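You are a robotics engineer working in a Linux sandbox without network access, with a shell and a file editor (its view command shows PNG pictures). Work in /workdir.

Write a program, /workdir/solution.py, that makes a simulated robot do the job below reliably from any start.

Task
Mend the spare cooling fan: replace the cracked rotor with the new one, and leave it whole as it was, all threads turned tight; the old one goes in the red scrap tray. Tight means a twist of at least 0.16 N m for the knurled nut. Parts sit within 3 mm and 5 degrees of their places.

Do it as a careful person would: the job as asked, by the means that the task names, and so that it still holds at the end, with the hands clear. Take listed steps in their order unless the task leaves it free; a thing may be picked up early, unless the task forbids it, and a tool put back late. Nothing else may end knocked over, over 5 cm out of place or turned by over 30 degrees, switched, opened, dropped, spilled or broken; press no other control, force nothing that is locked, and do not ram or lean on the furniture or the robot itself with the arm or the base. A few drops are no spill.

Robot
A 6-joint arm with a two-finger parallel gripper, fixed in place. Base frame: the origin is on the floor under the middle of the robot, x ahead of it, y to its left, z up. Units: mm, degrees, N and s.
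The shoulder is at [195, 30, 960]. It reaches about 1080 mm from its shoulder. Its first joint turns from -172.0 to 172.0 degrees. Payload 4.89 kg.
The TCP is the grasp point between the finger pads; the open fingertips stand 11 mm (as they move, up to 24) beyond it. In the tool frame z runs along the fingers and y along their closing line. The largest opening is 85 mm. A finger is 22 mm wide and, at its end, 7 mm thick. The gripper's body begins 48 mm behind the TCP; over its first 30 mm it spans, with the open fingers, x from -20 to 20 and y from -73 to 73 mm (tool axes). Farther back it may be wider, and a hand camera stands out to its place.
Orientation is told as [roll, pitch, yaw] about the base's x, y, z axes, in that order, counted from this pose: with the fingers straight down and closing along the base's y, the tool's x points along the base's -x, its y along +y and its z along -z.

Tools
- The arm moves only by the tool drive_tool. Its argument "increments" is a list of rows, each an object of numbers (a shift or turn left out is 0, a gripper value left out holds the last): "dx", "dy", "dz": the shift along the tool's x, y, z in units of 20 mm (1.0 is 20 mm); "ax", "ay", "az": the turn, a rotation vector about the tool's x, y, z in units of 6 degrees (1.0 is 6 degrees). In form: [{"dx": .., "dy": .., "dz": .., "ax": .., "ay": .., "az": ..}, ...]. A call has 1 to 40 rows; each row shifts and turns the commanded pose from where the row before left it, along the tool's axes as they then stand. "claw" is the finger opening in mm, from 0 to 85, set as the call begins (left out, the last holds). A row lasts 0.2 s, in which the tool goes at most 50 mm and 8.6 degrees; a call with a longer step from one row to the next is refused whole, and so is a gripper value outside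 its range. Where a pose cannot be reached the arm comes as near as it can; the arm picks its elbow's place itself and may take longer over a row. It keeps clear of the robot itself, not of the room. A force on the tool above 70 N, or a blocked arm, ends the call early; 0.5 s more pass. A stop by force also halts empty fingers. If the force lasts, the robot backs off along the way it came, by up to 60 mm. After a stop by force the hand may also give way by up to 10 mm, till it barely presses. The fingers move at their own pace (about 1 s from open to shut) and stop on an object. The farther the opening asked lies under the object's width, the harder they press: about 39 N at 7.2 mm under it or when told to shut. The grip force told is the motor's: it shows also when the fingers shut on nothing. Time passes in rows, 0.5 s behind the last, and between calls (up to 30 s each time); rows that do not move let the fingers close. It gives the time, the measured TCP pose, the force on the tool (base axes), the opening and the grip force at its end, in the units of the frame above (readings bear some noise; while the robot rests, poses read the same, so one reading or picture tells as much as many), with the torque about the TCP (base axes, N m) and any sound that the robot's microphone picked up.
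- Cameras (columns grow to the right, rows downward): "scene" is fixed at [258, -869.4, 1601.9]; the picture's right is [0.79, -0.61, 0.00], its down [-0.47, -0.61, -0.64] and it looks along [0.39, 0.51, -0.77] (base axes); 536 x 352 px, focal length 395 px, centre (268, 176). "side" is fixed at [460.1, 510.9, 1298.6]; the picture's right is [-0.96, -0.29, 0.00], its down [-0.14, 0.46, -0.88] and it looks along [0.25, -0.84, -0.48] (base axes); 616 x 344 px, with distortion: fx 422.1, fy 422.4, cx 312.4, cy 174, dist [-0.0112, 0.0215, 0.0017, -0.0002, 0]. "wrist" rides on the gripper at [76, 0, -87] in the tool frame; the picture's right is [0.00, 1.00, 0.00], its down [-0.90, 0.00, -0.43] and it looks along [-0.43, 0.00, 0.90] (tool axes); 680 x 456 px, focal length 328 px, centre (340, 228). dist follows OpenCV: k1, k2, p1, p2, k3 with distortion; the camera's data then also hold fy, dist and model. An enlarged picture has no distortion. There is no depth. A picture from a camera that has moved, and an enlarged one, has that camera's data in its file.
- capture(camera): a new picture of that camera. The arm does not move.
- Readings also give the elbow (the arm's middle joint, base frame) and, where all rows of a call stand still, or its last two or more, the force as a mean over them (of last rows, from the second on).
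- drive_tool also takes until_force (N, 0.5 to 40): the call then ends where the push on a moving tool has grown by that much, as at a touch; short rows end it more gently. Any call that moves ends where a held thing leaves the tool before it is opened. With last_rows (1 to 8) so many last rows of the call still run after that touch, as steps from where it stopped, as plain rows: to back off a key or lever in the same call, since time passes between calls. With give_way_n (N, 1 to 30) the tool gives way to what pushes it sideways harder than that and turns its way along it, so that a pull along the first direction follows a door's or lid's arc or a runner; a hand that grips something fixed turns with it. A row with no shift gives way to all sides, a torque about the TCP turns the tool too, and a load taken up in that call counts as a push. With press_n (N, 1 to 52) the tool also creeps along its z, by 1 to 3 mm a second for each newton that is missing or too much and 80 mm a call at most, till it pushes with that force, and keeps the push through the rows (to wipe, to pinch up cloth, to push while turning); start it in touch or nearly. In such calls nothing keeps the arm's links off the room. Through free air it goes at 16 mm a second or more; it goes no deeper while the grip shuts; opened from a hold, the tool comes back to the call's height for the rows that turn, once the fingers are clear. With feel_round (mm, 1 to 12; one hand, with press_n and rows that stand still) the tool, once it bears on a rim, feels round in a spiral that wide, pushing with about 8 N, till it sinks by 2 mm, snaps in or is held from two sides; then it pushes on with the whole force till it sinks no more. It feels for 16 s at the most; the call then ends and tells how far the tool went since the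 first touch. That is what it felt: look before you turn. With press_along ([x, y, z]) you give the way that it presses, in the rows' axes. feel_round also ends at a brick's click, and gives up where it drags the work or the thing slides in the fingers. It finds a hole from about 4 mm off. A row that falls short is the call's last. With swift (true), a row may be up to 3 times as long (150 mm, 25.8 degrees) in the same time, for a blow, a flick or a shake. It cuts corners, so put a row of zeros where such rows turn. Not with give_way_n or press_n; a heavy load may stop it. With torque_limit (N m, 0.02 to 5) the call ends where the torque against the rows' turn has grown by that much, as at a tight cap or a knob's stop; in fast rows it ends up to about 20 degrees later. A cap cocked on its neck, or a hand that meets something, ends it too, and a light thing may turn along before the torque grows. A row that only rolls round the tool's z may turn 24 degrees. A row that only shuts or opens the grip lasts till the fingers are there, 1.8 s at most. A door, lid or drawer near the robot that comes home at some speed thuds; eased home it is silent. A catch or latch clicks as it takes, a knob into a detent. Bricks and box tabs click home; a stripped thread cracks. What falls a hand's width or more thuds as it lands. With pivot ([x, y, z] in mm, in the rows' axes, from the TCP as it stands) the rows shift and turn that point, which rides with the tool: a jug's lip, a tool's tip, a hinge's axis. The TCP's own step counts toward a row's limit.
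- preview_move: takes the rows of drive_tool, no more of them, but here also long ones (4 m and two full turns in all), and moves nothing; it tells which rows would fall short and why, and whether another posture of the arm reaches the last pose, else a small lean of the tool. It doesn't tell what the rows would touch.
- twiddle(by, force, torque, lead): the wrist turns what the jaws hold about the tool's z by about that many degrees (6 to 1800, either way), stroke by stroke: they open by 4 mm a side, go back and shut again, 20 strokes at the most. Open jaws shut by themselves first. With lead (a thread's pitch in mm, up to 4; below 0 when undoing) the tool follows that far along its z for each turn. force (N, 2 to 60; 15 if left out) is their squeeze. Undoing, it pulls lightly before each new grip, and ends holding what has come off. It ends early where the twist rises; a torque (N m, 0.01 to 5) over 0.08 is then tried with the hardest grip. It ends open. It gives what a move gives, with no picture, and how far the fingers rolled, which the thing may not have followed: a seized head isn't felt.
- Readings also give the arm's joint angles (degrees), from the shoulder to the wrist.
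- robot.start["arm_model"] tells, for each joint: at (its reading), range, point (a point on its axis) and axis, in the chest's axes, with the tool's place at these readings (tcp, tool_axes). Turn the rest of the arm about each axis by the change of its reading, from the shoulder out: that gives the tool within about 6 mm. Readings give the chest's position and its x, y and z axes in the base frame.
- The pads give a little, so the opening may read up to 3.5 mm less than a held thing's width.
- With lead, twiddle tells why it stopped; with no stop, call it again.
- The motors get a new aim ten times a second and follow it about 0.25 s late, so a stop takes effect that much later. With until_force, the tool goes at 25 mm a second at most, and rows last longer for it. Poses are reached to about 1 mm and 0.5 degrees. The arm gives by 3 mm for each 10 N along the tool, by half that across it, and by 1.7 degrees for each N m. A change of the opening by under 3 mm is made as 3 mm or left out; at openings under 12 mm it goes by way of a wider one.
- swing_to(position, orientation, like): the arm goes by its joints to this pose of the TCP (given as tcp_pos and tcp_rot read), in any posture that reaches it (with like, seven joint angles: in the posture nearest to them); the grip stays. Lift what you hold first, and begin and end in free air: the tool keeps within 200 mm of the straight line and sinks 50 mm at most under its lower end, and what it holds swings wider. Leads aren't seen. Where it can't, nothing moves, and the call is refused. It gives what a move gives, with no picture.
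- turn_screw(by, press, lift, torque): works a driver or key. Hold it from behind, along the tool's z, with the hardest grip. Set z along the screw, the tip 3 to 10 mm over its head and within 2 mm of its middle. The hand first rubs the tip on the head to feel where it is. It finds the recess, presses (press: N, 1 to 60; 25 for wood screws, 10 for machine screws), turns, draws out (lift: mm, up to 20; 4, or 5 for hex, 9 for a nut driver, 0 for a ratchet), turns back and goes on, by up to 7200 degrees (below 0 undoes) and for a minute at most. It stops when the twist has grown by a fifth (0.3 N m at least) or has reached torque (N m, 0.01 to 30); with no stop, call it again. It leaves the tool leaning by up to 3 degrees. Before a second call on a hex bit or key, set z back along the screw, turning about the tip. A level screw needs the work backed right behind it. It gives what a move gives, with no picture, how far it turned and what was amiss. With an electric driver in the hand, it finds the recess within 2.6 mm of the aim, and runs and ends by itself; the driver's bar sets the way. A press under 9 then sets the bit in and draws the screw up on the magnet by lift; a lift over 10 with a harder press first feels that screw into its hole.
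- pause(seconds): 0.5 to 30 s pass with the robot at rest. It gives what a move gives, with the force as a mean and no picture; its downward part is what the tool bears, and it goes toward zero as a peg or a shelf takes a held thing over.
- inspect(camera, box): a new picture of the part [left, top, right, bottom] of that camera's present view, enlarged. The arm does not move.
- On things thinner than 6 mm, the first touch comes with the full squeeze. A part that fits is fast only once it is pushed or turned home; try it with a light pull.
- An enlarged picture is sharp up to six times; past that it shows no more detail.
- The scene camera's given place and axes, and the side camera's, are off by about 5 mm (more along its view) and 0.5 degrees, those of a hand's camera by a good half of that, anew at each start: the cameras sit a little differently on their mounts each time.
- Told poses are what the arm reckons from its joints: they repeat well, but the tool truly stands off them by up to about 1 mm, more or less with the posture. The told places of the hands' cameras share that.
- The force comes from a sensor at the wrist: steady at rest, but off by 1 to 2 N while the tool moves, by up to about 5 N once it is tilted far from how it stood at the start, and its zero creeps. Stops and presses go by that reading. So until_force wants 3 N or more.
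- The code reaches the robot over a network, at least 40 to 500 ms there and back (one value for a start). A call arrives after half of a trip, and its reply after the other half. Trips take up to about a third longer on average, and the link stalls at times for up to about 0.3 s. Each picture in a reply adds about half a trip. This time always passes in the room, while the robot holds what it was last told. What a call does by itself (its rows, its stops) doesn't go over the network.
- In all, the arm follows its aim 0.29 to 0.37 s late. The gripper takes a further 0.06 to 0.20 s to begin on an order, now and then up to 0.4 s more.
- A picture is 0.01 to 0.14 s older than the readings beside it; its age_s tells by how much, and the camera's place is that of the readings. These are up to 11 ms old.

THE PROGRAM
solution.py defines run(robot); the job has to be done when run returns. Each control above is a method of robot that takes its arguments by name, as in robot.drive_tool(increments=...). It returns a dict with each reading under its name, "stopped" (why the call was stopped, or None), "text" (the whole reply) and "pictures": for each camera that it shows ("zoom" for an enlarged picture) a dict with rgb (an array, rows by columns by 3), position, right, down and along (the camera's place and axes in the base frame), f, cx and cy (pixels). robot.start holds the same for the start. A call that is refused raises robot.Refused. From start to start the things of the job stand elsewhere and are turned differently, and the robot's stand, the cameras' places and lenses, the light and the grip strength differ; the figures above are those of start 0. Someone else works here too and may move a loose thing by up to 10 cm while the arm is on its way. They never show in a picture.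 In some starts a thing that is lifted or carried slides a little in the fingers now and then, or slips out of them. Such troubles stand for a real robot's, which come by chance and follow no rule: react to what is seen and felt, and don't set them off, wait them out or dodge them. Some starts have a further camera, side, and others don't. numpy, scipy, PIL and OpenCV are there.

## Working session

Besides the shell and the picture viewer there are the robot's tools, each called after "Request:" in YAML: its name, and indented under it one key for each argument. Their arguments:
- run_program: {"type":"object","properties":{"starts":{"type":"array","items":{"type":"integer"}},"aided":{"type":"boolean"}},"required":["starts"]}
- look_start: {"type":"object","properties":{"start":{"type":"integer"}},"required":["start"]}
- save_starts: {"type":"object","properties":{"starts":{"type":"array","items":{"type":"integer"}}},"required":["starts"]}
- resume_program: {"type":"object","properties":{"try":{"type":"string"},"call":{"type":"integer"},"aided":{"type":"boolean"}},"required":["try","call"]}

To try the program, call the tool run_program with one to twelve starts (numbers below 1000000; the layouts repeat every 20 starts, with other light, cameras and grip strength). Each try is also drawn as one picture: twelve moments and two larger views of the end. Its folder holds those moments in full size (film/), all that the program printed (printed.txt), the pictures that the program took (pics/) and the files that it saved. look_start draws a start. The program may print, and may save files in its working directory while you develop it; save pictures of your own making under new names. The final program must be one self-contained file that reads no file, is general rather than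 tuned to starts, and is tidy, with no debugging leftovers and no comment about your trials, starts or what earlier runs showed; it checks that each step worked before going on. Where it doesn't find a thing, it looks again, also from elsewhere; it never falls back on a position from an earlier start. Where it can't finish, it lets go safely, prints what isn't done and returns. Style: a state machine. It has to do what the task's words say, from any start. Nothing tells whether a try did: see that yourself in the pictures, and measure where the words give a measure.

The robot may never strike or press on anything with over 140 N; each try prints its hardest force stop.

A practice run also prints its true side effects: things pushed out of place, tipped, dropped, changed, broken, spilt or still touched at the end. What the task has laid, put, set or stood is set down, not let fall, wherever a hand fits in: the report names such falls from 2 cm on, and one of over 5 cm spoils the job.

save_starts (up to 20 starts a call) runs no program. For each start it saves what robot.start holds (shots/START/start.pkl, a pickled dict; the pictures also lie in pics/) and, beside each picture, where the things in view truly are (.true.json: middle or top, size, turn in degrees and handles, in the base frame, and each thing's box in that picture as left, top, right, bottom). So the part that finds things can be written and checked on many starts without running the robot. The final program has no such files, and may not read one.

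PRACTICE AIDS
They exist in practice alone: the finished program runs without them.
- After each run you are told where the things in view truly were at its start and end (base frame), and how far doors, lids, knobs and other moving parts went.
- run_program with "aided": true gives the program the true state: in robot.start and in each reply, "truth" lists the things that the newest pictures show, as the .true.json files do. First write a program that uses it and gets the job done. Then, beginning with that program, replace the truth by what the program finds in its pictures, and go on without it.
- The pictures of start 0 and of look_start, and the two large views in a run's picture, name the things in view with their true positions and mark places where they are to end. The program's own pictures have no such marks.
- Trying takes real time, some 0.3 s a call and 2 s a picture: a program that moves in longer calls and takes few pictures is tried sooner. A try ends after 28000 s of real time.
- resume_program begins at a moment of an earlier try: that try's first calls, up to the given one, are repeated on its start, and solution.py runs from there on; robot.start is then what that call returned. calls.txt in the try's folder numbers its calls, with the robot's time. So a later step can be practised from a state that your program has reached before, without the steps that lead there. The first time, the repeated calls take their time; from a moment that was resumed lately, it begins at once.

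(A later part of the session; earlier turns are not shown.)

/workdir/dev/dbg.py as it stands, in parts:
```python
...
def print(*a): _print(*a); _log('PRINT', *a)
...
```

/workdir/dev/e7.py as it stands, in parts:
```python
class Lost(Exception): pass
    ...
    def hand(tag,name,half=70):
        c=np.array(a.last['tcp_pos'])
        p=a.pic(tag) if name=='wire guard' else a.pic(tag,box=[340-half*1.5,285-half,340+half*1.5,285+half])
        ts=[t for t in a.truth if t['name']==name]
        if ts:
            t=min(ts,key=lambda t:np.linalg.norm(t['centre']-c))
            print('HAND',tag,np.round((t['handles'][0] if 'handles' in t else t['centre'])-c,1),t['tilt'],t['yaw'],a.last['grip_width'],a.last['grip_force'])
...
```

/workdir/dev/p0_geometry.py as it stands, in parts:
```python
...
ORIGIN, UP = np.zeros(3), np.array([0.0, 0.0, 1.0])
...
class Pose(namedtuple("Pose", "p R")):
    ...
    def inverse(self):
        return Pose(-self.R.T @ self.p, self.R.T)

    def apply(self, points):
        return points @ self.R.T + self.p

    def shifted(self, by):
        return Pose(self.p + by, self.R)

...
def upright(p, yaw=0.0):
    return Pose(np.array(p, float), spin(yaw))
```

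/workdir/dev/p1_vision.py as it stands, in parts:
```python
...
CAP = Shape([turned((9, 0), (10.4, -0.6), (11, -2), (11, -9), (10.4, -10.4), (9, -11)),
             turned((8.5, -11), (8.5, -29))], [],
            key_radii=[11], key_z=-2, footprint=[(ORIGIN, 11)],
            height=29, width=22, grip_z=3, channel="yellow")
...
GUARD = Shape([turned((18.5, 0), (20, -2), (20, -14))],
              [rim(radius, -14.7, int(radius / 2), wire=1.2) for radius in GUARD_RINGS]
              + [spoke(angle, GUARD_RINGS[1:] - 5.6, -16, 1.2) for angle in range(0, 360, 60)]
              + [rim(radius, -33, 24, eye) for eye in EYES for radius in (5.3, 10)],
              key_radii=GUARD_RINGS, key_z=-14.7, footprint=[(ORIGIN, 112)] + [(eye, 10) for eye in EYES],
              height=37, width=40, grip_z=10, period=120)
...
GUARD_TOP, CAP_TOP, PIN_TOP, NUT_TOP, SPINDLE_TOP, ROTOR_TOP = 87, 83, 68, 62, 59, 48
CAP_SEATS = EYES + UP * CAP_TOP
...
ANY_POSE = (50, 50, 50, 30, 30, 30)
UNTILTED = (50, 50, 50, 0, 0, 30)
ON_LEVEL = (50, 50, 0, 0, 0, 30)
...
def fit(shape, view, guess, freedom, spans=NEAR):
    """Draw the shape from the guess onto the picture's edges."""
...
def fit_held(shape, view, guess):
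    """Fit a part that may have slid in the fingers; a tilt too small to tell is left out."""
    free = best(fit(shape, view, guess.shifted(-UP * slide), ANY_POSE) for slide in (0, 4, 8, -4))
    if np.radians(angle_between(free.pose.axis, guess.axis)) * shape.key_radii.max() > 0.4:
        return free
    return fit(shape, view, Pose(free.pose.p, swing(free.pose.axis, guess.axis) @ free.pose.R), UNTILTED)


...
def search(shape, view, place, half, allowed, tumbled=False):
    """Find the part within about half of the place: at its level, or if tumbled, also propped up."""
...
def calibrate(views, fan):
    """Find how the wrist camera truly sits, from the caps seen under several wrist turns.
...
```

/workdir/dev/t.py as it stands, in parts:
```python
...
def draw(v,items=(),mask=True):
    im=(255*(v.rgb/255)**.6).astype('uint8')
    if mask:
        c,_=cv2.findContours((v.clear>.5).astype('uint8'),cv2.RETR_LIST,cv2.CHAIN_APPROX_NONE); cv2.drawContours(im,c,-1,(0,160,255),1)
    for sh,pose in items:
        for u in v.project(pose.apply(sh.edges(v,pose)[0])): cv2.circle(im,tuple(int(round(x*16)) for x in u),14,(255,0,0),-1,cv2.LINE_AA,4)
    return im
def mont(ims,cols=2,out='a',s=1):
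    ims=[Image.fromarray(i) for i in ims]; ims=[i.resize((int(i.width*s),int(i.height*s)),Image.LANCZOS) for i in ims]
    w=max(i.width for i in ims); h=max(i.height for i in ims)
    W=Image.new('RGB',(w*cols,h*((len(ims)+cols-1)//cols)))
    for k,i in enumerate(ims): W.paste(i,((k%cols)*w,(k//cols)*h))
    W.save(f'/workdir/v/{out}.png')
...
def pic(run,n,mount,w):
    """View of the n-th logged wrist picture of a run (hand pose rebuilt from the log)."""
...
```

View /workdir/start0/pics/000_scene.png

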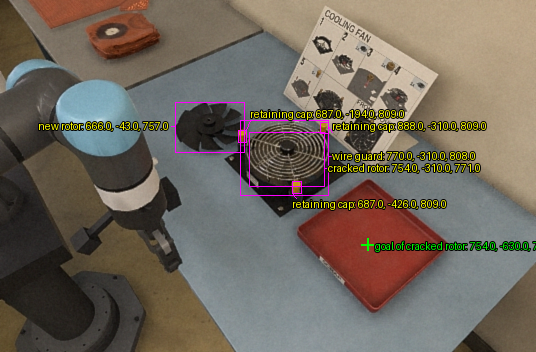

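```bash
cd /workdir; cat dev/t1.py; cat dev/e7.py | head -120; ls runs/011_start1 | head -80
```

```text
from t import *
M={}
for d in RUNS:
    vs=[load(f'{d}/cal{i}.pkl') for i in range(4)]+[load(f'{d}/cap{i}.pkl',w=45) for i in range(3)]
    C=tops(vs[0],'wire guard')[0]; C[2]=740; t0=time.time()
    m,F,g=calibrate(vs,upright(C+[1,-1,2],1))
    print(d[-7:],m,F.p-C,round(F.yaw,2),len(g)//2,g.std().round(2),abs(g).max().round(2),round(time.time()-t0,1))
    m[2]=740-F.p[2]; M[d]=(m,F.at_height(740).p,F.yaw)
pickle.dump(M,open('/workdir/dev/mounts.pkl','wb'))
class Lost(Exception): pass
def run(robot):
    a=A(robot)
    try: job(a,robot)
    except Lost as e:
        print('LOST',e)
        a.sync(); a.go([a.p[0],a.p[1],930],[0,0,0],claw=85); a.pic('lost'); a.pic('lost_scene','scene'); tr(a,'')
def job(a,robot):
    T0=robot.start['truth']
    C=np.array(things(robot.start,'wire guard')[0]['handles'][0])*[1,1,0]
    def free(p,rpy=None,**k):
        R=a.R if rpy is None else rmat(rpy); rpy=Rot.from_matrix(R@R0).as_euler('xyz',degrees=True)
        o=chk(a.go(p,rpy,hold=2,**k))
        if np.linalg.norm(o['tcp_pos']-np.array(p))>.8 or Rot.from_matrix(rmat(o['tcp_rot'])@R.T).magnitude()>.008: o=chk(a.go(p,rpy,sync=True,hold=2))
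        return o
    def chk(o):
        if 'left the tool' in o['text']: raise Lost(o['text'])
        return o
    def near(name,pos):
        c=[t for t in a.truth if t['name']==name and 'centre' in t or t['name']==name and 'tray' in name]
        if not c: raise Lost('not seen '+name)
        f=lambda t:np.array(t['handles'][0] if 'handles' in t else t.get('centre') or t['top'])*[1,1,0]
        t=min(c,key=lambda t:np.linalg.norm(f(t)-pos))
        if np.linalg.norm(f(t)-pos)>4: print('MOVED',name,pos,f(t),t['yaw'],t.get('tilt'))
        return f(t),t
    def hand(tag,name,half=70):
        c=np.array(a.last['tcp_pos'])
        p=a.pic(tag) if name=='wire guard' else a.pic(tag,box=[340-half*1.5,285-half,340+half*1.5,285+half])
        ts=[t for t in a.truth if t['name']==name]
        if ts:
            t=min(ts,key=lambda t:np.linalg.norm(t['centre']-c))
            print('HAND',tag,np.round((t['handles'][0] if 'handles' in t else t['centre'])-c,1),t['tilt'],t['yaw'],a.last['grip_width'],a.last['grip_force'])
    def find(tag,name,pos,z,half,w):
        for k in range(3):
            free(pos+Z(890),[0,0,0],claw=w); a.pic(f'{tag}_far{k}')
            pos,t=near(name,pos)
            free(pos+Z(z+55)); p=a.pic(f'{tag}_near{k}')
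            q,t=near(name,pos)
            if np.linalg.norm(q-pos)<2: break
            pos=q
        a.zoom(f'{tag}_z',p,pos+Z(z-8),half)
        return pos,t
    def down(pos,z,w):
        free(pos+Z(z+14)); chk(a.go(pos+Z(z-8),step=3,until_force=3.5)); a.claw(w); free(pos+Z(880))
    def insert(pos,z,top,push):
        free(pos+Z(top))
        for k in range(5):
            o=chk(a.go(pos+Z(z-3),step=3,until_force=6))
            if o['tcp_pos'][2]<z+3: break
            z1=o['tcp_pos'][2]
            o=a.go(a.p-Z(4),hold=3)
            if o['tcp_pos'][2]>z1-1: break
        if o['tcp_pos'][2]>z+8: raise Lost('stuck')
        if push: o=a.go(a.p-Z(push),step=2,hold=2); a.go(a.p+Z(push-1))
    for i,(d,y) in enumerate([((0,0,950),0),((0,0,930),110),((0,0,930),-110),((20,0,900),0)]):
        free(C+d,[0,0,y],claw=85); a.pic(f'cal{i}')
    for i,(d,y) in enumerate([((-170,200,1080),20),((-170,-250,1080),20),((-100,-250,1080),0),((-100,200,1080),0)]):
        free(C+d,[0,y,0]); a.pic(f'sur{i}')
    caps=[(C+[-67,-116,0],60,C+[-200,20,0]),(C+[134,0,0],0,C+[-270,50,0]),(C+[-67,116,0],-60,C+[-200,100,0])]
    free(C+Z(900),[0,0,0])
    for i,(c,yaw,park) in enumerate(caps):
        free(c+Z(880),[0,0,yaw],claw=45)
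        p=a.pic(f'cap{i}'); a.zoom(f'cap{i}_z',p,c+Z(808),45)
        free(c+Z(832),step=15); a.claw(5); chk(a.go(c+Z(845),step=3)); free(c+Z(880),step=15)
        hand(f'hcap{i}a','retaining cap')
        free(park+Z(880),[0,0,0]); free(park+Z(800)); hand(f'hcap{i}b','retaining cap'); down(park,778,40)
    free(C+Z(880),claw=55); free(C+Z(837),step=15); a.claw(20); chk(a.go(C+Z(860),step=4)); free(C+Z(885)); hand('hga','wire guard')
    G=C+[-275,-180,0]; free(G+Z(885)); free(G+Z(815)); hand('hgb','wire guard'); down(G,787,55)
    find('nut0','knurled nut',C,802,50,45); free(C+Z(814),step=15); yaw=0
    j=a.last['joint angles'][-1]; lo=round(j-160)
    for k in range(12):
        a.claw(42); a.turn(lo-yaw,rate=20); a.claw(15)
        z0=a.turn(312,1.3)['tcp_pos'][2]; yaw=lo+312
        if k<6: continue
        o=chk(a.go(a.p+Z(3),hold=3))
        if o['tcp_pos'][2]-z0>2: break
        a.go(a.p-Z(3))
    else: raise Lost('nut on')
    free(C+Z(860),step=10); a.turn(-yaw,rate=15); hand('hna','knurled nut')
    N=C+[-200,-390,0]; free(N+Z(860),[0,0,0]); free(N+Z(790)); hand('hnb','knurled nut'); down(N,766,50)
    T=C+[0,-320,0]; free(T+[-90,40,930]); a.pic('tray'); T,_=near('red scrap tray',T)
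    R=rmat([0,-12,-45]); off=-R[:,2]*22.7; off[2]=0
    find('old','cracked rotor',C,788,90,55)
    free(C+off+Z(860),[0,-12,-45]); free(C+off+Z(800),step=15); a.claw(20); chk(a.go(C+off+Z(850),step=5)); free(C+off+Z(875)); hand('hoa','cracked rotor',130)
    free(T+off+Z(875)); hand('hob','cracked rotor',130); down(T+off,789,55); a.pic('tray1')
    free(C+Z(890),[0,0,0]); a.pic('empty')
    W=np.array(things(robot.start,'new rotor')[0]['handles'][0])*[1,1,0]
    W,_=find('new','new rotor',W,774,100,55); free(W+Z(785),step=15); a.claw(20); free(W+Z(875),step=15); hand('hra','new rotor',130)
    free(C+Z(875)); hand('hrb','new rotor',130); insert(C,799,856,0); a.claw(55); free(C+Z(880)); a.pic('newon')
    N,_=find('nut1','knurled nut',N,754,50,50); free(N+Z(766),step=15); a.claw(15); free(N+Z(860)); hand('hnc','knurled nut'); free(C+Z(860)); a.turn(yaw,rate=15); hand('hnd','knurled nut')
    insert(C,822,838,0); a.go(a.p-Z(2),hold=3)
    for k in range(10):
        o=a.turn(-312,-1.3,torque_limit=.15)
        if o['stopped']: break
        if k==0: a.go(a.p+Z(2))
        a.claw(42); a.turn(312,rate=20); a.claw(15)
    print('STROKES',k); m=[]
    for i in range(20):
        o=robot.drive_tool(increments=[dict(az=2/6),{},{}]); m.append(o['moment'][2])
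        if o['moment'][2]>.33: break
    print('TORQ',m); a.last=o; a.sync(); a.claw(50); free(C+Z(880)); a.pic('nuton')
    G,t=find('guard','wire guard',G,777,100,55); y=t['yaw']+90; free(G+Z(787),[0,0,y],step=15); a.claw(20); free(G+Z(885),step=15); hand('hgc','wire guard')
    free(C+Z(885),[0,0,0]); hand('hgd','wire guard'); insert(C,837,868,0); a.claw(55); free(C+Z(880)); a.pic('guardon')
    for i,(c,yaw,park) in enumerate(caps):
        park,_=find(f'pcap{i}','retaining cap',park,769,45,40); free(park+Z(778),step=15); a.claw(5); free(park+Z(880)); hand(f'hcap{i}c','retaining cap')
        free(c+Z(880),[0,0,yaw]); hand(f'hcap{i}d','retaining cap'); insert(c,832,858,10); a.claw(45); free(c+Z(880))
    free(C+Z(950),[0,0,0],claw=85); a.pic('end'); print('DONE')
cal0.pkl
cal0.png
cal1.pkl
cal1.png
cal2.pkl
cal2.png
cal3.pkl
cal3.png
calls.txt
cap0.pkl
cap0.png
cap0_z.pkl
cap0_z.png
cap1.pkl
cap1.png
cap1_z.pkl
cap1_z.png
cap2.pkl
cap2.png
cap2_z.pkl
cap2_z.png
film
film.png
hcap0a.pkl
hcap0a.png
hcap0b.pkl
hcap0b.png
hcap1a.pkl
hcap1a.png
hcap1b.pkl
hcap1b.png
hcap2a.pkl
hcap2a.png
hcap2b.pkl
hcap2b.png
hga.pkl
hga.png
hgb.pkl
hgb.png
hna.pkl
hna.png
hnb.pkl
hnb.png
log.txt
lost.pkl
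lost.png
lost_scene.pkl
lost_scene.png
nut0_far0.pkl
nut0_far0.png
nut0_near0.pkl
nut0_near0.png
nut0_z.pkl
nut0_z.png
old_far0.pkl
old_far0.png
old_near0.pkl
old_near0.png
old_z.pkl
old_z.png
pics
printed.txt
solution.py
sur0.pkl
sur0.png
sur1.pkl
sur1.png
sur2.pkl
sur2.png
sur3.pkl
sur3.png
tray.pkl
tray.png
```

```bash
cd /workdir; for r in runs/013_start*; do echo $r; grep "GRIP" $r/log.txt; done; echo; grep -h "HAND hcap" runs/011_start*/printed.txt | awk '{print}' | sed 's/HAND //' | awk 'BEGIN{n=0} {n++; if ($0 !~ /\] 0(\.[0-9])? /) print} END{print n}' | head -40
```

```text
runs/013_start21
GRIP cap [ 1.1 -0.1 -3.5] y-0.1 t0.8
GRIP cap [ 7.   0.5 -7.6] y59.7 t10.2
GRIP cap [ 7.9  0.  -8.1] y-60.2 t10.6
GRIP guard [ 0.1  0.4 -9.8] y0.3 t0.1
GRIP nut [  1.3   0.4 -12. ] y-115.7 t0.1
GRIP cracked rotor [  0.6   0.6 -11. ] y0.1 t0.2
GRIP new rotor [  0.8   0.  -10.9] y0.1 t0.1
GRIP nut [ -0.9  -0.6 -11.7] y-115.7 t0.1
GRIP guard [  0.2   0.4 -10.3] y0.2 t0.3
GRIP cap [ 7.   0.5 -8.4] y0.3 t10.0
GRIP cap [-1.1  0.5 -3.2] y59.7 t0.2
GRIP cap [-0.8 -0.2 -3.1] y-60.2 t0.0
GRIP cap [ 2.1  0.1 -4.7] y0.0 t4.1
GRIP cap [ 6.1  0.2 -6.1] y0.3 t8.8
GRIP cap [ 5.4  0.3 -6.2] y0.3 t4.2
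GRIP cap [ 3.  -0.  -5.3] y0.2 t3.5
GRIP cap [ 7.   0.4 -8.9] y0.1 t10.4
runs/013_start25
GRIP cap [ 2.6 -0.9 -5.5] y-0.2 t3.7
GRIP cap [-0.2 -0.5 -3.9] y60.0 t3.4
GRIP cap [ 0.5 -0.5 -2.2] y-60.1 t1.0
GRIP guard [ -0.3  -0.5 -10.6] y-0.4 t0.3
GRIP nut [  0.4  -0.5 -12.9] y-120.8 t0.0
GRIP cracked rotor [  0.8  -0.5 -12.8] y42.3 t7.9
GRIP new rotor [ -0.   -0.8 -11.2] y0.1 t0.3
GRIP nut [ -0.7  -0.1 -12.2] y-120.7 t0.2
GRIP guard [  0.2  -0.6 -10.1] y-0.2 t0.2
GRIP cap [ 4.5 -0.7 -6. ] y0.1 t6.1
GRIP cap [-0.1 -0.2 -2.9] y59.6 t0.2
GRIP cap [ 8.5 -1.3 -9.7] y-60.0 t14.5
GRIP cap [ 8.4 -1.1 -9.7] y-60.0 t14.5
runs/013_start30
GRIP cap [-1.1 -0.  -3.1] y-0.2 t1.3
GRIP cap [-1.2 -0.1 -3.3] y60.0 t0.8
GRIP cap [-0.8  0.2 -2.7] y-59.9 t0.8
GRIP nut [ -2.5   0.4 -12.5] y-131.1 t0.2
GRIP cracked rotor [ -0.1  -0.  -10.9] y-0.1 t0.4
GRIP new rotor [ -0.3   0.4 -11.8] y0.0 t0.1
GRIP nut [  0.5   0.4 -11.1] y-131.1 t0.0
GRIP guard [  0.1   0.5 -10.3] y0.4 t0.2
GRIP cap [ 0.7  0.3 -3.2] y60.1 t0.2
GRIP cap [ 0.2 -0.2 -4.4] y59.9 t0.4
GRIP cap [ 1.1  0.6 -3.7] y-59.6 t2.4
GRIP cap [ 0.3  0.5 -2.9] y59.8 t0.3
GRIP cap [ 0.2  0.  -3.2] y59.9 t0.2
GRIP cap [-0.1  0.1 -3.4] y60.5 t0.1
GRIP cap [ 0.1  0.2 -3.6] y60.5 t0.4
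GRIP cap [ 0.9  0.4 -3.2] y60.8 t0.1

0
```

```bash
cd /workdir; awk '/STATE FIT_GUARD/{f=1} f' runs/013_start25/log.txt | cut -c1-200 | sed -n '76,110p'; cat runs/013_start25/printed.txt; cat runs/013_start30/printed.txt;  cat runs/013_start21/printed.txt
```

```text
GRIP cap [ 8.5 -1.3 -9.7] y-60.0 t14.5
 drv 2 {} [ 680.8 -435.5  857.1] y60.0 t14.6 aim- [-0.3  0.4  0.7] Mz 0.05 w 21.7 j6 -110.2 t: 790.8 force: [-0.2, -0.2, -0.1]
 drv 1 {} [ 680.6 -434.8  857.7] y60.0 t14.6 aim- [-0.1 -0.3  0.1] Mz 0.03 w 21.7 j6 -110.2 t: 792.3 force: [-0.4, 0.0, -0.2]
 drv 11 {'until_force': 6} [ 680.7 -435.3  837.2] y60.0 t14.6 aim- [-0.2  0.2 -0. ] Mz 0.04 w 21.7 j6 -110.3 t: 795.1 force: [-0.3, -0.3, 1.7] stopped in row 10: the force on the tool changed by as mu
 drv 3 {} [ 680.9 -435.2  836.8] y60.0 t14.8 aim- [-0.4  0.1 -3.6] Mz 0.05 w 21.7 j6 -110.3 t: 797.2 force: [-0.5, 0.4, 8.2]
 drv 3 {} [ 680.9 -435.1  837.2] y60.0 t14.6 aim- [-0.4 -0.  -0. ] Mz 0.04 w 21.7 j6 -110.2 t: 799.3 force: [-0.3, -0.3, 1.4]
 pic 63 [680.9, -435.1, 837.2, 6.35, -13.87, 59.69, 21.7, -0.38, 0.32, 0.02, -0.03, -0.05, -0.18]
SEE fit_held [ 687.3 -426.6  830. ] y0.1 t0.1 0.94
GRIP cap [ 8.4 -1.1 -9.7] y-60.0 t14.5
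 drv 0 {'press_n': 8, 'feel_round': 4} [ 683.  -431.9  829.6] y60.0 t14.7 aim- [0. 0. 0.] Mz 0.06 w 21.7 j6 -110.0 t: 804.4 force: [-0.3, -0.6, 1.4] the tool went since the first touch: [2.2, 2.7, -7.
 drv 1 {'until_force': 6} [ 683.1 -432.   829.6] y60.1 t14.8 aim- [-0.1  0.1 -2.8] Mz 0.07 w 21.7 j6 -110.1 t: 805.5 force: [-0.8, 0.7, 6.1]
 drv 2 {} [ 683.2 -431.9  828.7] y60.1 t14.8 aim- [-0.2  0.  -4.4] Mz 0.09 w 21.7 j6 -110.1 t: 807.4 force: [-1.1, 1.7, 9.0]
 drv 2 {} [ 683.6 -431.2  827.3] y60.1 t14.8 aim- [-0.6 -0.7 -5.5] Mz 0.1 w 21.7 j6 -110.1 t: 809.3 force: [-1.1, 3.9, 13.0]
 drv 2 {} [ 684.  -430.9  826.1] y60.1 t15.0 aim- [-1.  -1.  -6.8] Mz 0.09 w 21.7 j6 -110.1 t: 811.2 force: [-0.7, 6.8, 15.4]
 drv 2 {} [ 684.4 -430.6  825.7] y60.1 t15.0 aim- [-1.4 -1.3 -8.9] Mz 0.09 w 21.7 j6 -110.1 t: 813.0 force: [-1.2, 7.2, 18.8]
 drv 5 {} [ 684.4 -430.5  826.4] y60.1 t15.0 aim- [-1.4 -1.4 -0.7] Mz 0.07 w 21.7 j6 -110.0 t: 815.5 force: [0.4, 3.3, 4.5]
 drv 0 {'claw': 42} [ 684.5 -430.4  826.9] y60.1 t14.9 aim- [-1.5 -1.5 -1.2] Mz 0.07 w 42.0 j6 -110.0 t: 817.6 force: [0.2, -0.7, 0.6]
 drv 3 {} [ 676.9 -440.8  868.6] y60.0 t14.9 aim- [-0.2 -0.6  0.6] Mz 0.06 w 42.0 j6 -110.9 t: 819.5 force: [-0.1, -0.4, -0.2]
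 pic 64 [676.9, -440.8, 868.6, 7.0, -13.97, 59.63, 42.0, -0.38, 0.32, 0.02, -0.03, -0.05, -0.18]
SEE fit_resting [ 687.9 -425.3  822.6] y0.2 t0.0 0.99
STATE FIT_CAPS -> CHECK [ 754.1 -310.5  739.6] y0.0 t0.0
 drv 1 {} [ 677.2 -440.8  876.9] y60.1 t14.9 aim- [-0.5 -0.6  0.7] Mz 0.05 w 42.0 j6 -110.9 t: 821.4 force: [0.1, -0.5, -0.3]
 drv 11 {'claw': 85} [ 676.2 -588.5 1038.8] y-0.1 t11.8 aim- [-0.4  0.1  0.8] Mz 0.02 w 84.7 j6 -53.0 t: 824.9 force: [0.1, 0.0, 0.3]
 pic 65 [676.2, -588.5, 1038.8, -7.95, -8.72, -0.11, 84.7, -0.38, 0.32, 0.02, -0.03, -0.05, -0.18]
SEE find_tray [ 751.3 -630.8  743.6] y0.0 t0.0 0.89
 drv 4 {'claw': 85} [ 717.4 -599.9  928.9] y-0.2 t13.3 aim- [-0.6 -0.5  0.7] Mz 0.01 w 84.7 j6 -51.2 t: 827.6 force: [0.4, 0.1, 1.2]
 pic 66 [717.4, -599.9, 928.9, -9.03, -9.73, -0.17, 84.7, -0.38, 0.32, 0.02, -0.03, -0.05, -0.18]
SEE fit_resting [ 750.7 -631.4  777.6] y0.0 t0.0 0.98
 drv 9 {'claw': 85} [ 754.7 -310.5  949.3] y0.0 t0.2 aim- [-0.6  0.   0.3] Mz 0.05 w 84.7 j6 -34.2 t: 831.3 force: [0.0, -1.0, 0.1]
 pic 67 [754.7, -310.5, 949.3, 0.2, -0.1, 0.0, 84.7, -0.38, 0.32, 0.02, -0.03, -0.05, -0.18]
SEE fit_resting [ 888.5 -310.4  822.6] y0.5 t0.0 0.87
SEE fit_resting [ 687.  -194.9  822.6] y-0.6 t0.0 0.86
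SEE fit_resting [ 687.2 -427.2  822.6] y0.2 t0.0 0.99
PRINT The fan is mended, and the cracked rotor lies in the scrap tray.
STATE CHECK -> END [ 754.1 -310.5  739.6] y0.0 t0.0
The nut is tightened to 0.46 N m.
The fan is mended, and the cracked rotor lies in the scrap tray.
Trying to pull the caps off: the fingers couldn't be set round the cap.
Trying to lift the guard off: a part slipped out of the fingers.
The nut is tightened to 0.41 N m.
Not done: push the caps home; look the work over.
The nut is tightened to 0.31 N m.
The fan is mended, and the cracked rotor lies in the scrap tray.
```

```bash
cd /workdir/dev; cat > t7.py <<'E'
from t import *
ims=[]
for run,n in (('013_start25',54),('013_start25',58),('013_start25',62)):
    v=pic(run,n,None,22); g=v.hand@upright([0,0,-3])
    a=fit(CAP,v,g,UNTILTED); b=fit_held(CAP,v,g)
    for s in (a,b):
        r=v.hand.inverse()@s.pose; print(n,r.p,round(r.tilt,1),s.score); ims.append(draw(v,[(CAP,s.pose)]))
mont(ims,2,s=.9)
E
python t7.py; grep -h "HAND hcap" ../runs/011_start*/log.txt ../runs/011_start*/printed.txt | head -70
```

```text
54 [ 0.09 -0.72 -2.61] 0.0 0.8867924528301887
54 [ 7.12 -0.69 -7.89] 10.2 0.9016393442622951
58 [-0.15 -0.29 -2.9 ] 0.0 0.9622641509433962
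58 [-0.17 -0.29 -2.88] 0.0 0.9622641509433962
62 [-0.64 -0.65 -3.04] 0.0 0.9622641509433962
62 [-0.64 -0.65 -3.05] 0.0 0.9622641509433962
HAND hcap0a [ -0.4  -0.4 -23.9] 0 -90.0 21.6 41.6
HAND hcap0b [ -0.4   0.3 -23.7] 0 -150.0 21.6 42.0
HAND hcap1a [  0.5   0.4 -24.2] 0 -90.0 22.1 41.7
HAND hcap1b [  0.7   0.6 -23.6] 0 -90.0 22.1 41.9
HAND hcap2a [  0.4  -0.7 -22.6] 0 -89.0 21.6 41.9
HAND hcap2b [  0.1   0.4 -22.3] 0 -29.0 21.6 42.1
HAND hcap0a [ -0.9  -0.6 -22.9] 0 -90.0 21.8 38.9
HAND hcap0b [ -1.3   0.1 -22.6] 0 -150.0 21.8 38.9
HAND hcap1a [  0.4   0.3 -23.2] 0 -90.0 22.1 38.6
HAND hcap1b [  0.2   0.7 -23. ] 0 -90.0 22.1 38.8
HAND hcap2a [  0.2  -0.2 -22.7] 0 -90.0 21.8 39.7
HAND hcap2b [  1.    0.5 -23.2] 0 -30.0 21.8 38.5
HAND hcap0a [ -0.3  -0.4 -23.5] 0 -90.0 21.4 36.0
HAND hcap0b [ -0.5   0.2 -23.6] 0 -150.0 21.4 35.9
HAND hcap1a [ -0.3   0.  -23.5] 0 -90.0 21.8 35.7
HAND hcap1b [ -0.3   0.4 -23.7] 0 -90.0 21.8 35.9
HAND hcap2a [  0.4  -0.1 -23.6] 0 -90.0 21.4 35.7
HAND hcap2b [  0.5   0.4 -24.1] 0 -30.0 21.4 35.2
HAND hcap0c [ -0.4   0.  -22.7] 1 -150.0 21.4 35.7
HAND hcap0d [ -0.1  -0.7 -22.1] 5 -90.0 21.4 36.0
HAND hcap1c [  0.    0.1 -23.6] 0 -90.0 21.8 35.8
HAND hcap1d [  0.8   0.4 -23.7] 0 -90.0 21.8 35.8
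HAND hcap2c [ -0.9   0.3 -23.3] 1 -30.0 21.4 36.0
HAND hcap2d [ -0.4   0.2 -22.8] 1 -90.0 21.4 35.7
HAND hcap0a [ -0.1   0.5 -23.5] 0 -90.0 21.5 39.0
HAND hcap0b [ -0.4   0.4 -23.1] 0 -150.0 21.5 38.6
HAND hcap1a [ -0.3   0.4 -22.8] 0 -90.0 21.8 39.2
HAND hcap1b [ -0.6   0.5 -23. ] 2 -90.0 21.5 38.6
HAND hcap2a [  0.1  -0.2 -22.8] 0 -90.0 21.5 38.4
HAND hcap2b [  0.6   0.6 -22.8] 0 -30.0 21.5 38.8
HAND hcap0c [ -0.4   0.3 -23. ] 0 -150.0 21.5 38.7
HAND hcap0d [  0.1   1.1 -23.7] 0 -90.0 21.5 38.4
HAND hcap1c [  0.5   0.3 -22.4] 0 -90.0 21.8 38.5
HAND hcap1d [ -0.1   0.8 -22.2] 0 -90.0 21.8 38.3
HAND hcap2c [  0.6   0.3 -23.6] 0 -30.0 21.5 39.1
HAND hcap2d [ -0.4   0.2 -23.6] 0 -90.0 21.5 39.3
HAND hcap0a [ -0.1   0.4 -23.3] 0 -90.0 21.6 43.6
HAND hcap0b [  0.2   0.8 -23.2] 0 -150.0 21.6 44.0
HAND hcap1a [ -1.1   1.1 -22.6] 1 -90.0 21.6 43.7
HAND hcap1b [ -0.2   0.2 -22.8] 1 -90.0 21.6 43.5
HAND hcap2a [  0.5   0.4 -23.7] 1 -90.0 21.6 43.6
HAND hcap2b [  0.3   1.1 -24. ] 0 -30.0 21.6 43.3
HAND hcap0c [  0.5   0.9 -22.6] 0 -150.0 21.6 43.7
HAND hcap0d [  0.3   1.5 -23. ] 0 -91.0 21.6 43.9
HAND hcap1c [ -0.7   0.2 -22.8] 0 -90.0 22.1 43.7
HAND hcap1d [ -0.8   0.9 -23. ] 0 -90.0 22.1 43.4
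HAND hcap2c [  0.    1.  -23.7] 0 -30.0 21.6 44.4
HAND hcap2d [ -0.3  -0.1 -23.9] 0 -90.0 21.6 44.0
HAND hcap0a [ -0.4  -0.2 -22.7] 0 -90.0 21.4 41.5
HAND hcap0b [ -0.8  -0.3 -23.2] 0 -150.0 21.4 40.7
HAND hcap1a [ -0.7  -0.6 -24.2] 0 -90.0 22.1 40.5
HAND hcap1b [ -1.1  -0.4 -23.8] 0 -90.0 22.1 41.4
HAND hcap2a [  0.   -0.2 -23.3] 0 -90.0 21.4 40.8
HAND hcap2b [  0.2  -0.4 -23.9] 0 -30.0 21.4 41.0
HAND hcap0a [ -0.4  -0.2 -23.5] 0 -90.0 21.7 37.0
HAND hcap0b [ -0.2   0.3 -24. ] 0 -150.0 21.7 37.3
HAND hcap1a [ -0.4   0.  -23.8] 0 -90.0 22.0 36.7
HAND hcap1b [ -1.3   0.1 -22.9] 0 -90.0 22.0 36.5
HAND hcap2a [ -1.    0.1 -24. ] 0 -90.0 21.7 37.1
HAND hcap2b [ -0.9   0.6 -23.4] 1 -30.0 21.7 37.0
HAND hcap0c [  0.   -0.3 -24.3] 0 -150.0 21.7 36.8
HAND hcap0d [ -0.4   0.5 -24.2] 0 -90.0 21.7 36.7
HAND hcap1c [  0.7  -0.2 -24.3] 0 -90.0 22.0 36.7
HAND hcap1d [  0.5  -0.7 -24.3] 0 -90.0 22.0 36.5
HAND hcap2c [  0.3  -0.2 -23.9] 0 -29.0 21.7 37.1
HAND hcap2d [  0.2  -0.7 -24.1] 0 -89.0 21.7 36.4
HAND hcap0a [ -0.5  -0.1 -23.4] 0 -90.0 21.6 39.2
HAND hcap0b [ -1.5   0.2 -23.2] 0 -150.0 21.6 38.6
HAND hcap1a [ -0.3   0.7 -24.1] 0 -90.0 22.1 38.9
HAND hcap1b [  0.9   0.8 -22.9] 0 -90.0 22.1 39.1
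```

View /workdir/v/a.png

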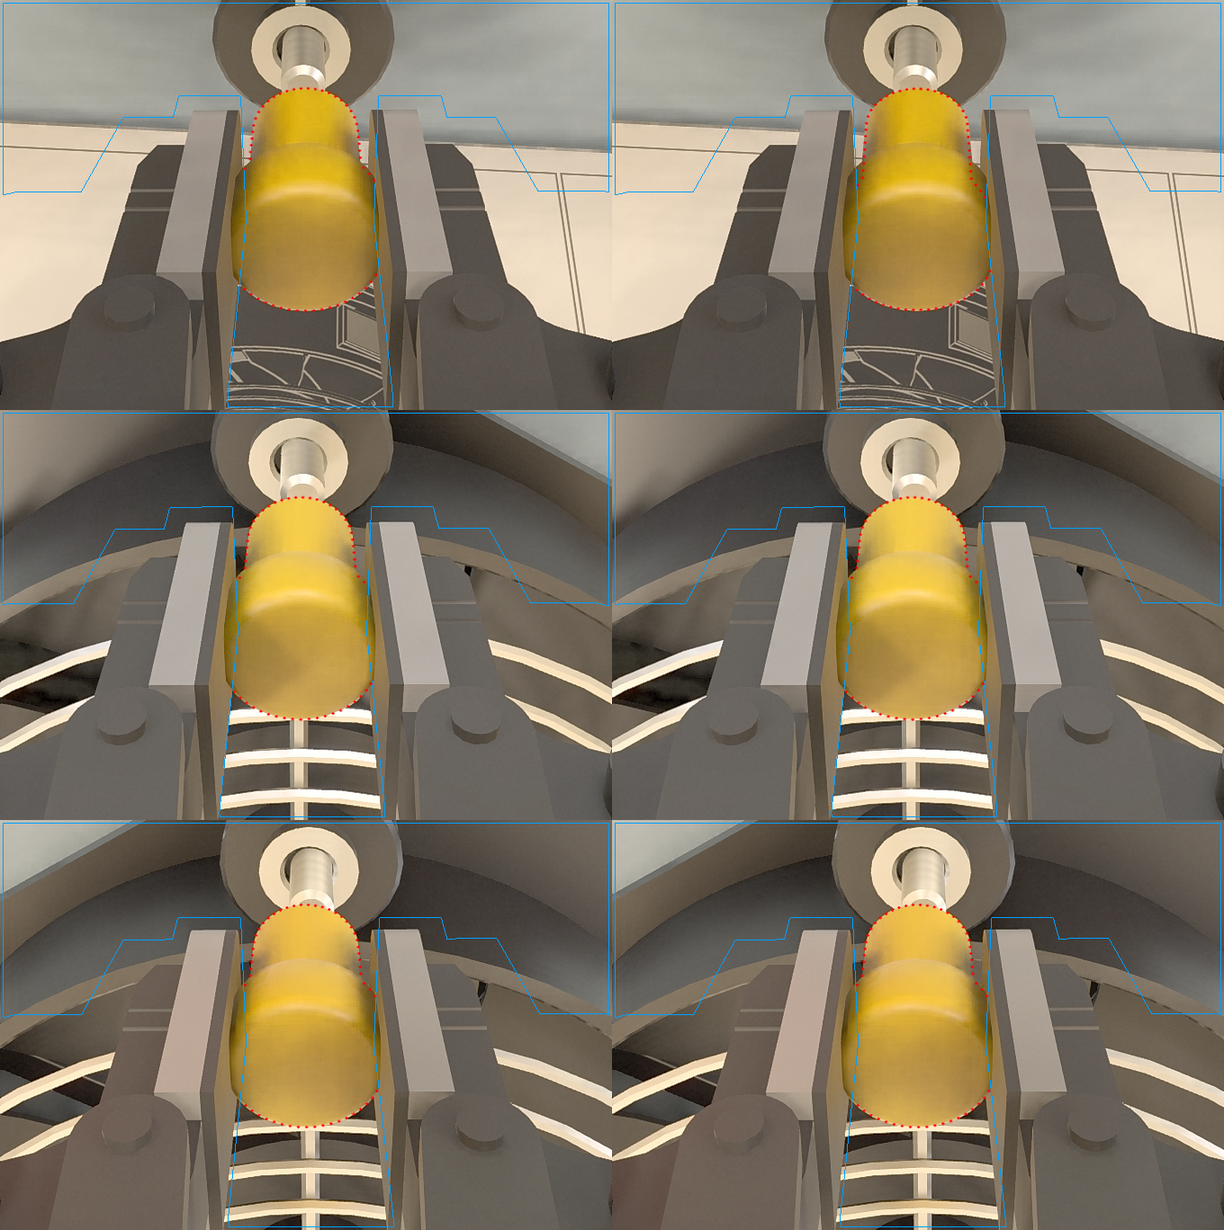

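```bash
cd /workdir; grep -ho "heard: [a-z ,]*" runs/01*/log.txt | sort | uniq -c; cd dev; cat > t8.py <<'E'
from t import *
import re
for run in ('013_start21','013_start25','013_start30'):
    L=open(f'../runs/{run}/log.txt').read()
    m=re.search(r'CAL (\[.*?\]) \[(.*?)\] y(\S+)',L); mount=np.array(json.loads(m[1])); F=upright([float(x) for x in m[2].split()],float(m[3]))
    vs=[pic(run,n,None,85) for n in range(2,8)]
    mount,F,g=calibrate(vs,F); print(run,mount,F.p,round(F.yaw,2),g.std())
    ims=[]
    for k,v in enumerate(vs):
        row=[];it=[]
        for c in F.apply(CAP_SEATS):
            s=fit(CAP,v,upright(c),ON_LEVEL); row.append(f'{(s.pose.p-c)[:2]} {s.score:.2f}'); it.append((CAP,s.pose))
        s=fit(GUARD,v,F.shifted(UP*GUARD_TOP),ANY_POSE); s2=fit(GUARD,v,F.shifted(UP*GUARD_TOP),ON_LEVEL)
        print('  ',k,*row,'| G',s.pose.p-F.p,round(s.pose.tilt,2),round(s.score,2),(s2.pose.p-F.p)[:2],round(s2.score,2)); ims.append(draw(v,it))
mont(ims,3,s=.75)
E
python t8.py
```

```text
     58 heard: pop
     36 heard: snap
      1 heard: snap stopped in row 
013_start21 [-2.89 -1.48  0.   -0.02 -0.16  0.06] [ 654.87 -309.04  741.87] 0.11 0.1332658154312083
   0 [-0.05  0.05] 0.66 [ 0.1  -0.03] 0.96 [ 0.17 -0.18] 0.96 | G [ 0.23 -0.05 86.69] 0.28 0.77 [0.11 0.06] 0.74
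   1 [0.09 0.11] 1.00 [ 0.15 -0.24] 0.66 [-0.02  0.04] 0.88 | G [ 0.05  0.12 86.59] 0.03 0.73 [0.06 0.08] 0.73
   2 [0. 0.] 0.00 [0. 0.] 0.00 [0.14 0.38] 1.00 | G [ 0.21  0.58 86.37] 0.27 0.71 [0.05 0.42] 0.68
   3 [-0.23 -0.16] 0.80 [-0.2  -0.05] 0.68 [-0.09  0.22] 0.62 | G [-0.07 -0.2  86.73] 0.24 0.84 [-0.22 -0.1 ] 0.82
   4 [0. 0.] 0.00 [-0.11  0.01] 1.00 [0. 0.] 0.00 | G [ 0.27 -0.35 85.7 ] 0.47 0.68 [-0.21  0.24] 0.63
   5 [ 0.11 -0.06] 1.00 [ 0.04 -0.02] 0.92 [-0.1  -0.27] 0.90 | G [ 0.14  0.03 86.7 ] 0.16 0.74 [0.11 0.12] 0.72
013_start25 [-0.38  0.33  0.   -0.03 -0.05 -0.18] [ 754.09 -310.51  739.54] 0.04 0.15782554789176528
   0 [-0.55  0.  ] 0.70 [-0.08 -0.04] 0.96 [-0.06 -0.1 ] 1.00 | G [ 0.07  0.08 86.43] 0.3 0.76 [-0.16  0.15] 0.71
   1 [-0.13  0.08] 1.00 [-0.05  0.13] 0.82 [-0.18  0.11] 0.97 | G [ 0.03  0.28 86.36] 0.2 0.75 [0.   0.11] 0.71
   2 [0. 0.] 0.00 [0. 0.] 0.00 [0.15 0.09] 1.00 | G [ 0.39  0.45 85.63] 0.44 0.7 [ 0.   -0.05] 0.58
   3 [-0.07 -0.1 ] 0.84 [ 0.13 -0.2 ] 0.68 [ 0.02 -0.17] 0.75 | G [ 0.07 -0.06 86.39] 0.16 0.81 [-0.17 -0.03] 0.76
   4 [0. 0.] 0.00 [-0.07  0.11] 1.00 [0. 0.] 0.00 | G [ 0.21 -0.07 86.13] 0.1 0.7 [-0.12  0.25] 0.69
   5 [0.15 0.29] 1.00 [0.24 0.14] 0.89 [-0.03 -0.3 ] 0.86 | G [ 0.28  0.24 86.69] 0.13 0.77 [0.22 0.31] 0.74
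013_start30 [-1.64  2.17  0.   -0.22  0.24  0.36] [ 753.87 -159.1   745.38] -0.05 0.2936792460640351
   0 [-0.19  0.04] 0.60 [0.05 0.04] 0.99 [ 0.07 -0.02] 0.68 | G [ 0.03  0.08 86.94] 0.2 0.74 [0.14 0.13] 0.73
   1 [-0.04 -0.18] 0.96 [-0.3   0.82] 0.65 [-0.11  0.17] 0.71 | G [-0.02  0.08 87.1 ] 0.15 0.72 [0.05 0.15] 0.73
   2 [0. 0.] 0.00 [0. 0.] 0.00 [ 0.18 -0.32] 1.00 | G [ 0.21 -0.31 86.94] 0.53 0.65 [ 0.3  -0.21] 0.67
   3 [-0.14  0.03] 0.68 [-0.01 -0.06] 0.80 [-0.17  1.19] 0.42 | G [-0.12  0.1  87.02] 0.1 0.8 [-0.06  0.1 ] 0.81
   4 [0. 0.] 0.00 [ 0.14 -0.15] 0.96 [0. 0.] 0.00 | G [ 0.44 -0.37 86.32] 0.36 0.65 [ 0.24 -0.18] 0.62
   5 [-0.    0.02] 1.00 [-0.    0.16] 0.89 [-0.67 -1.56] 0.71 | G [ 0.16  0.07 87.46] 0.3 0.75 [-0.01 -0.02] 0.71
```

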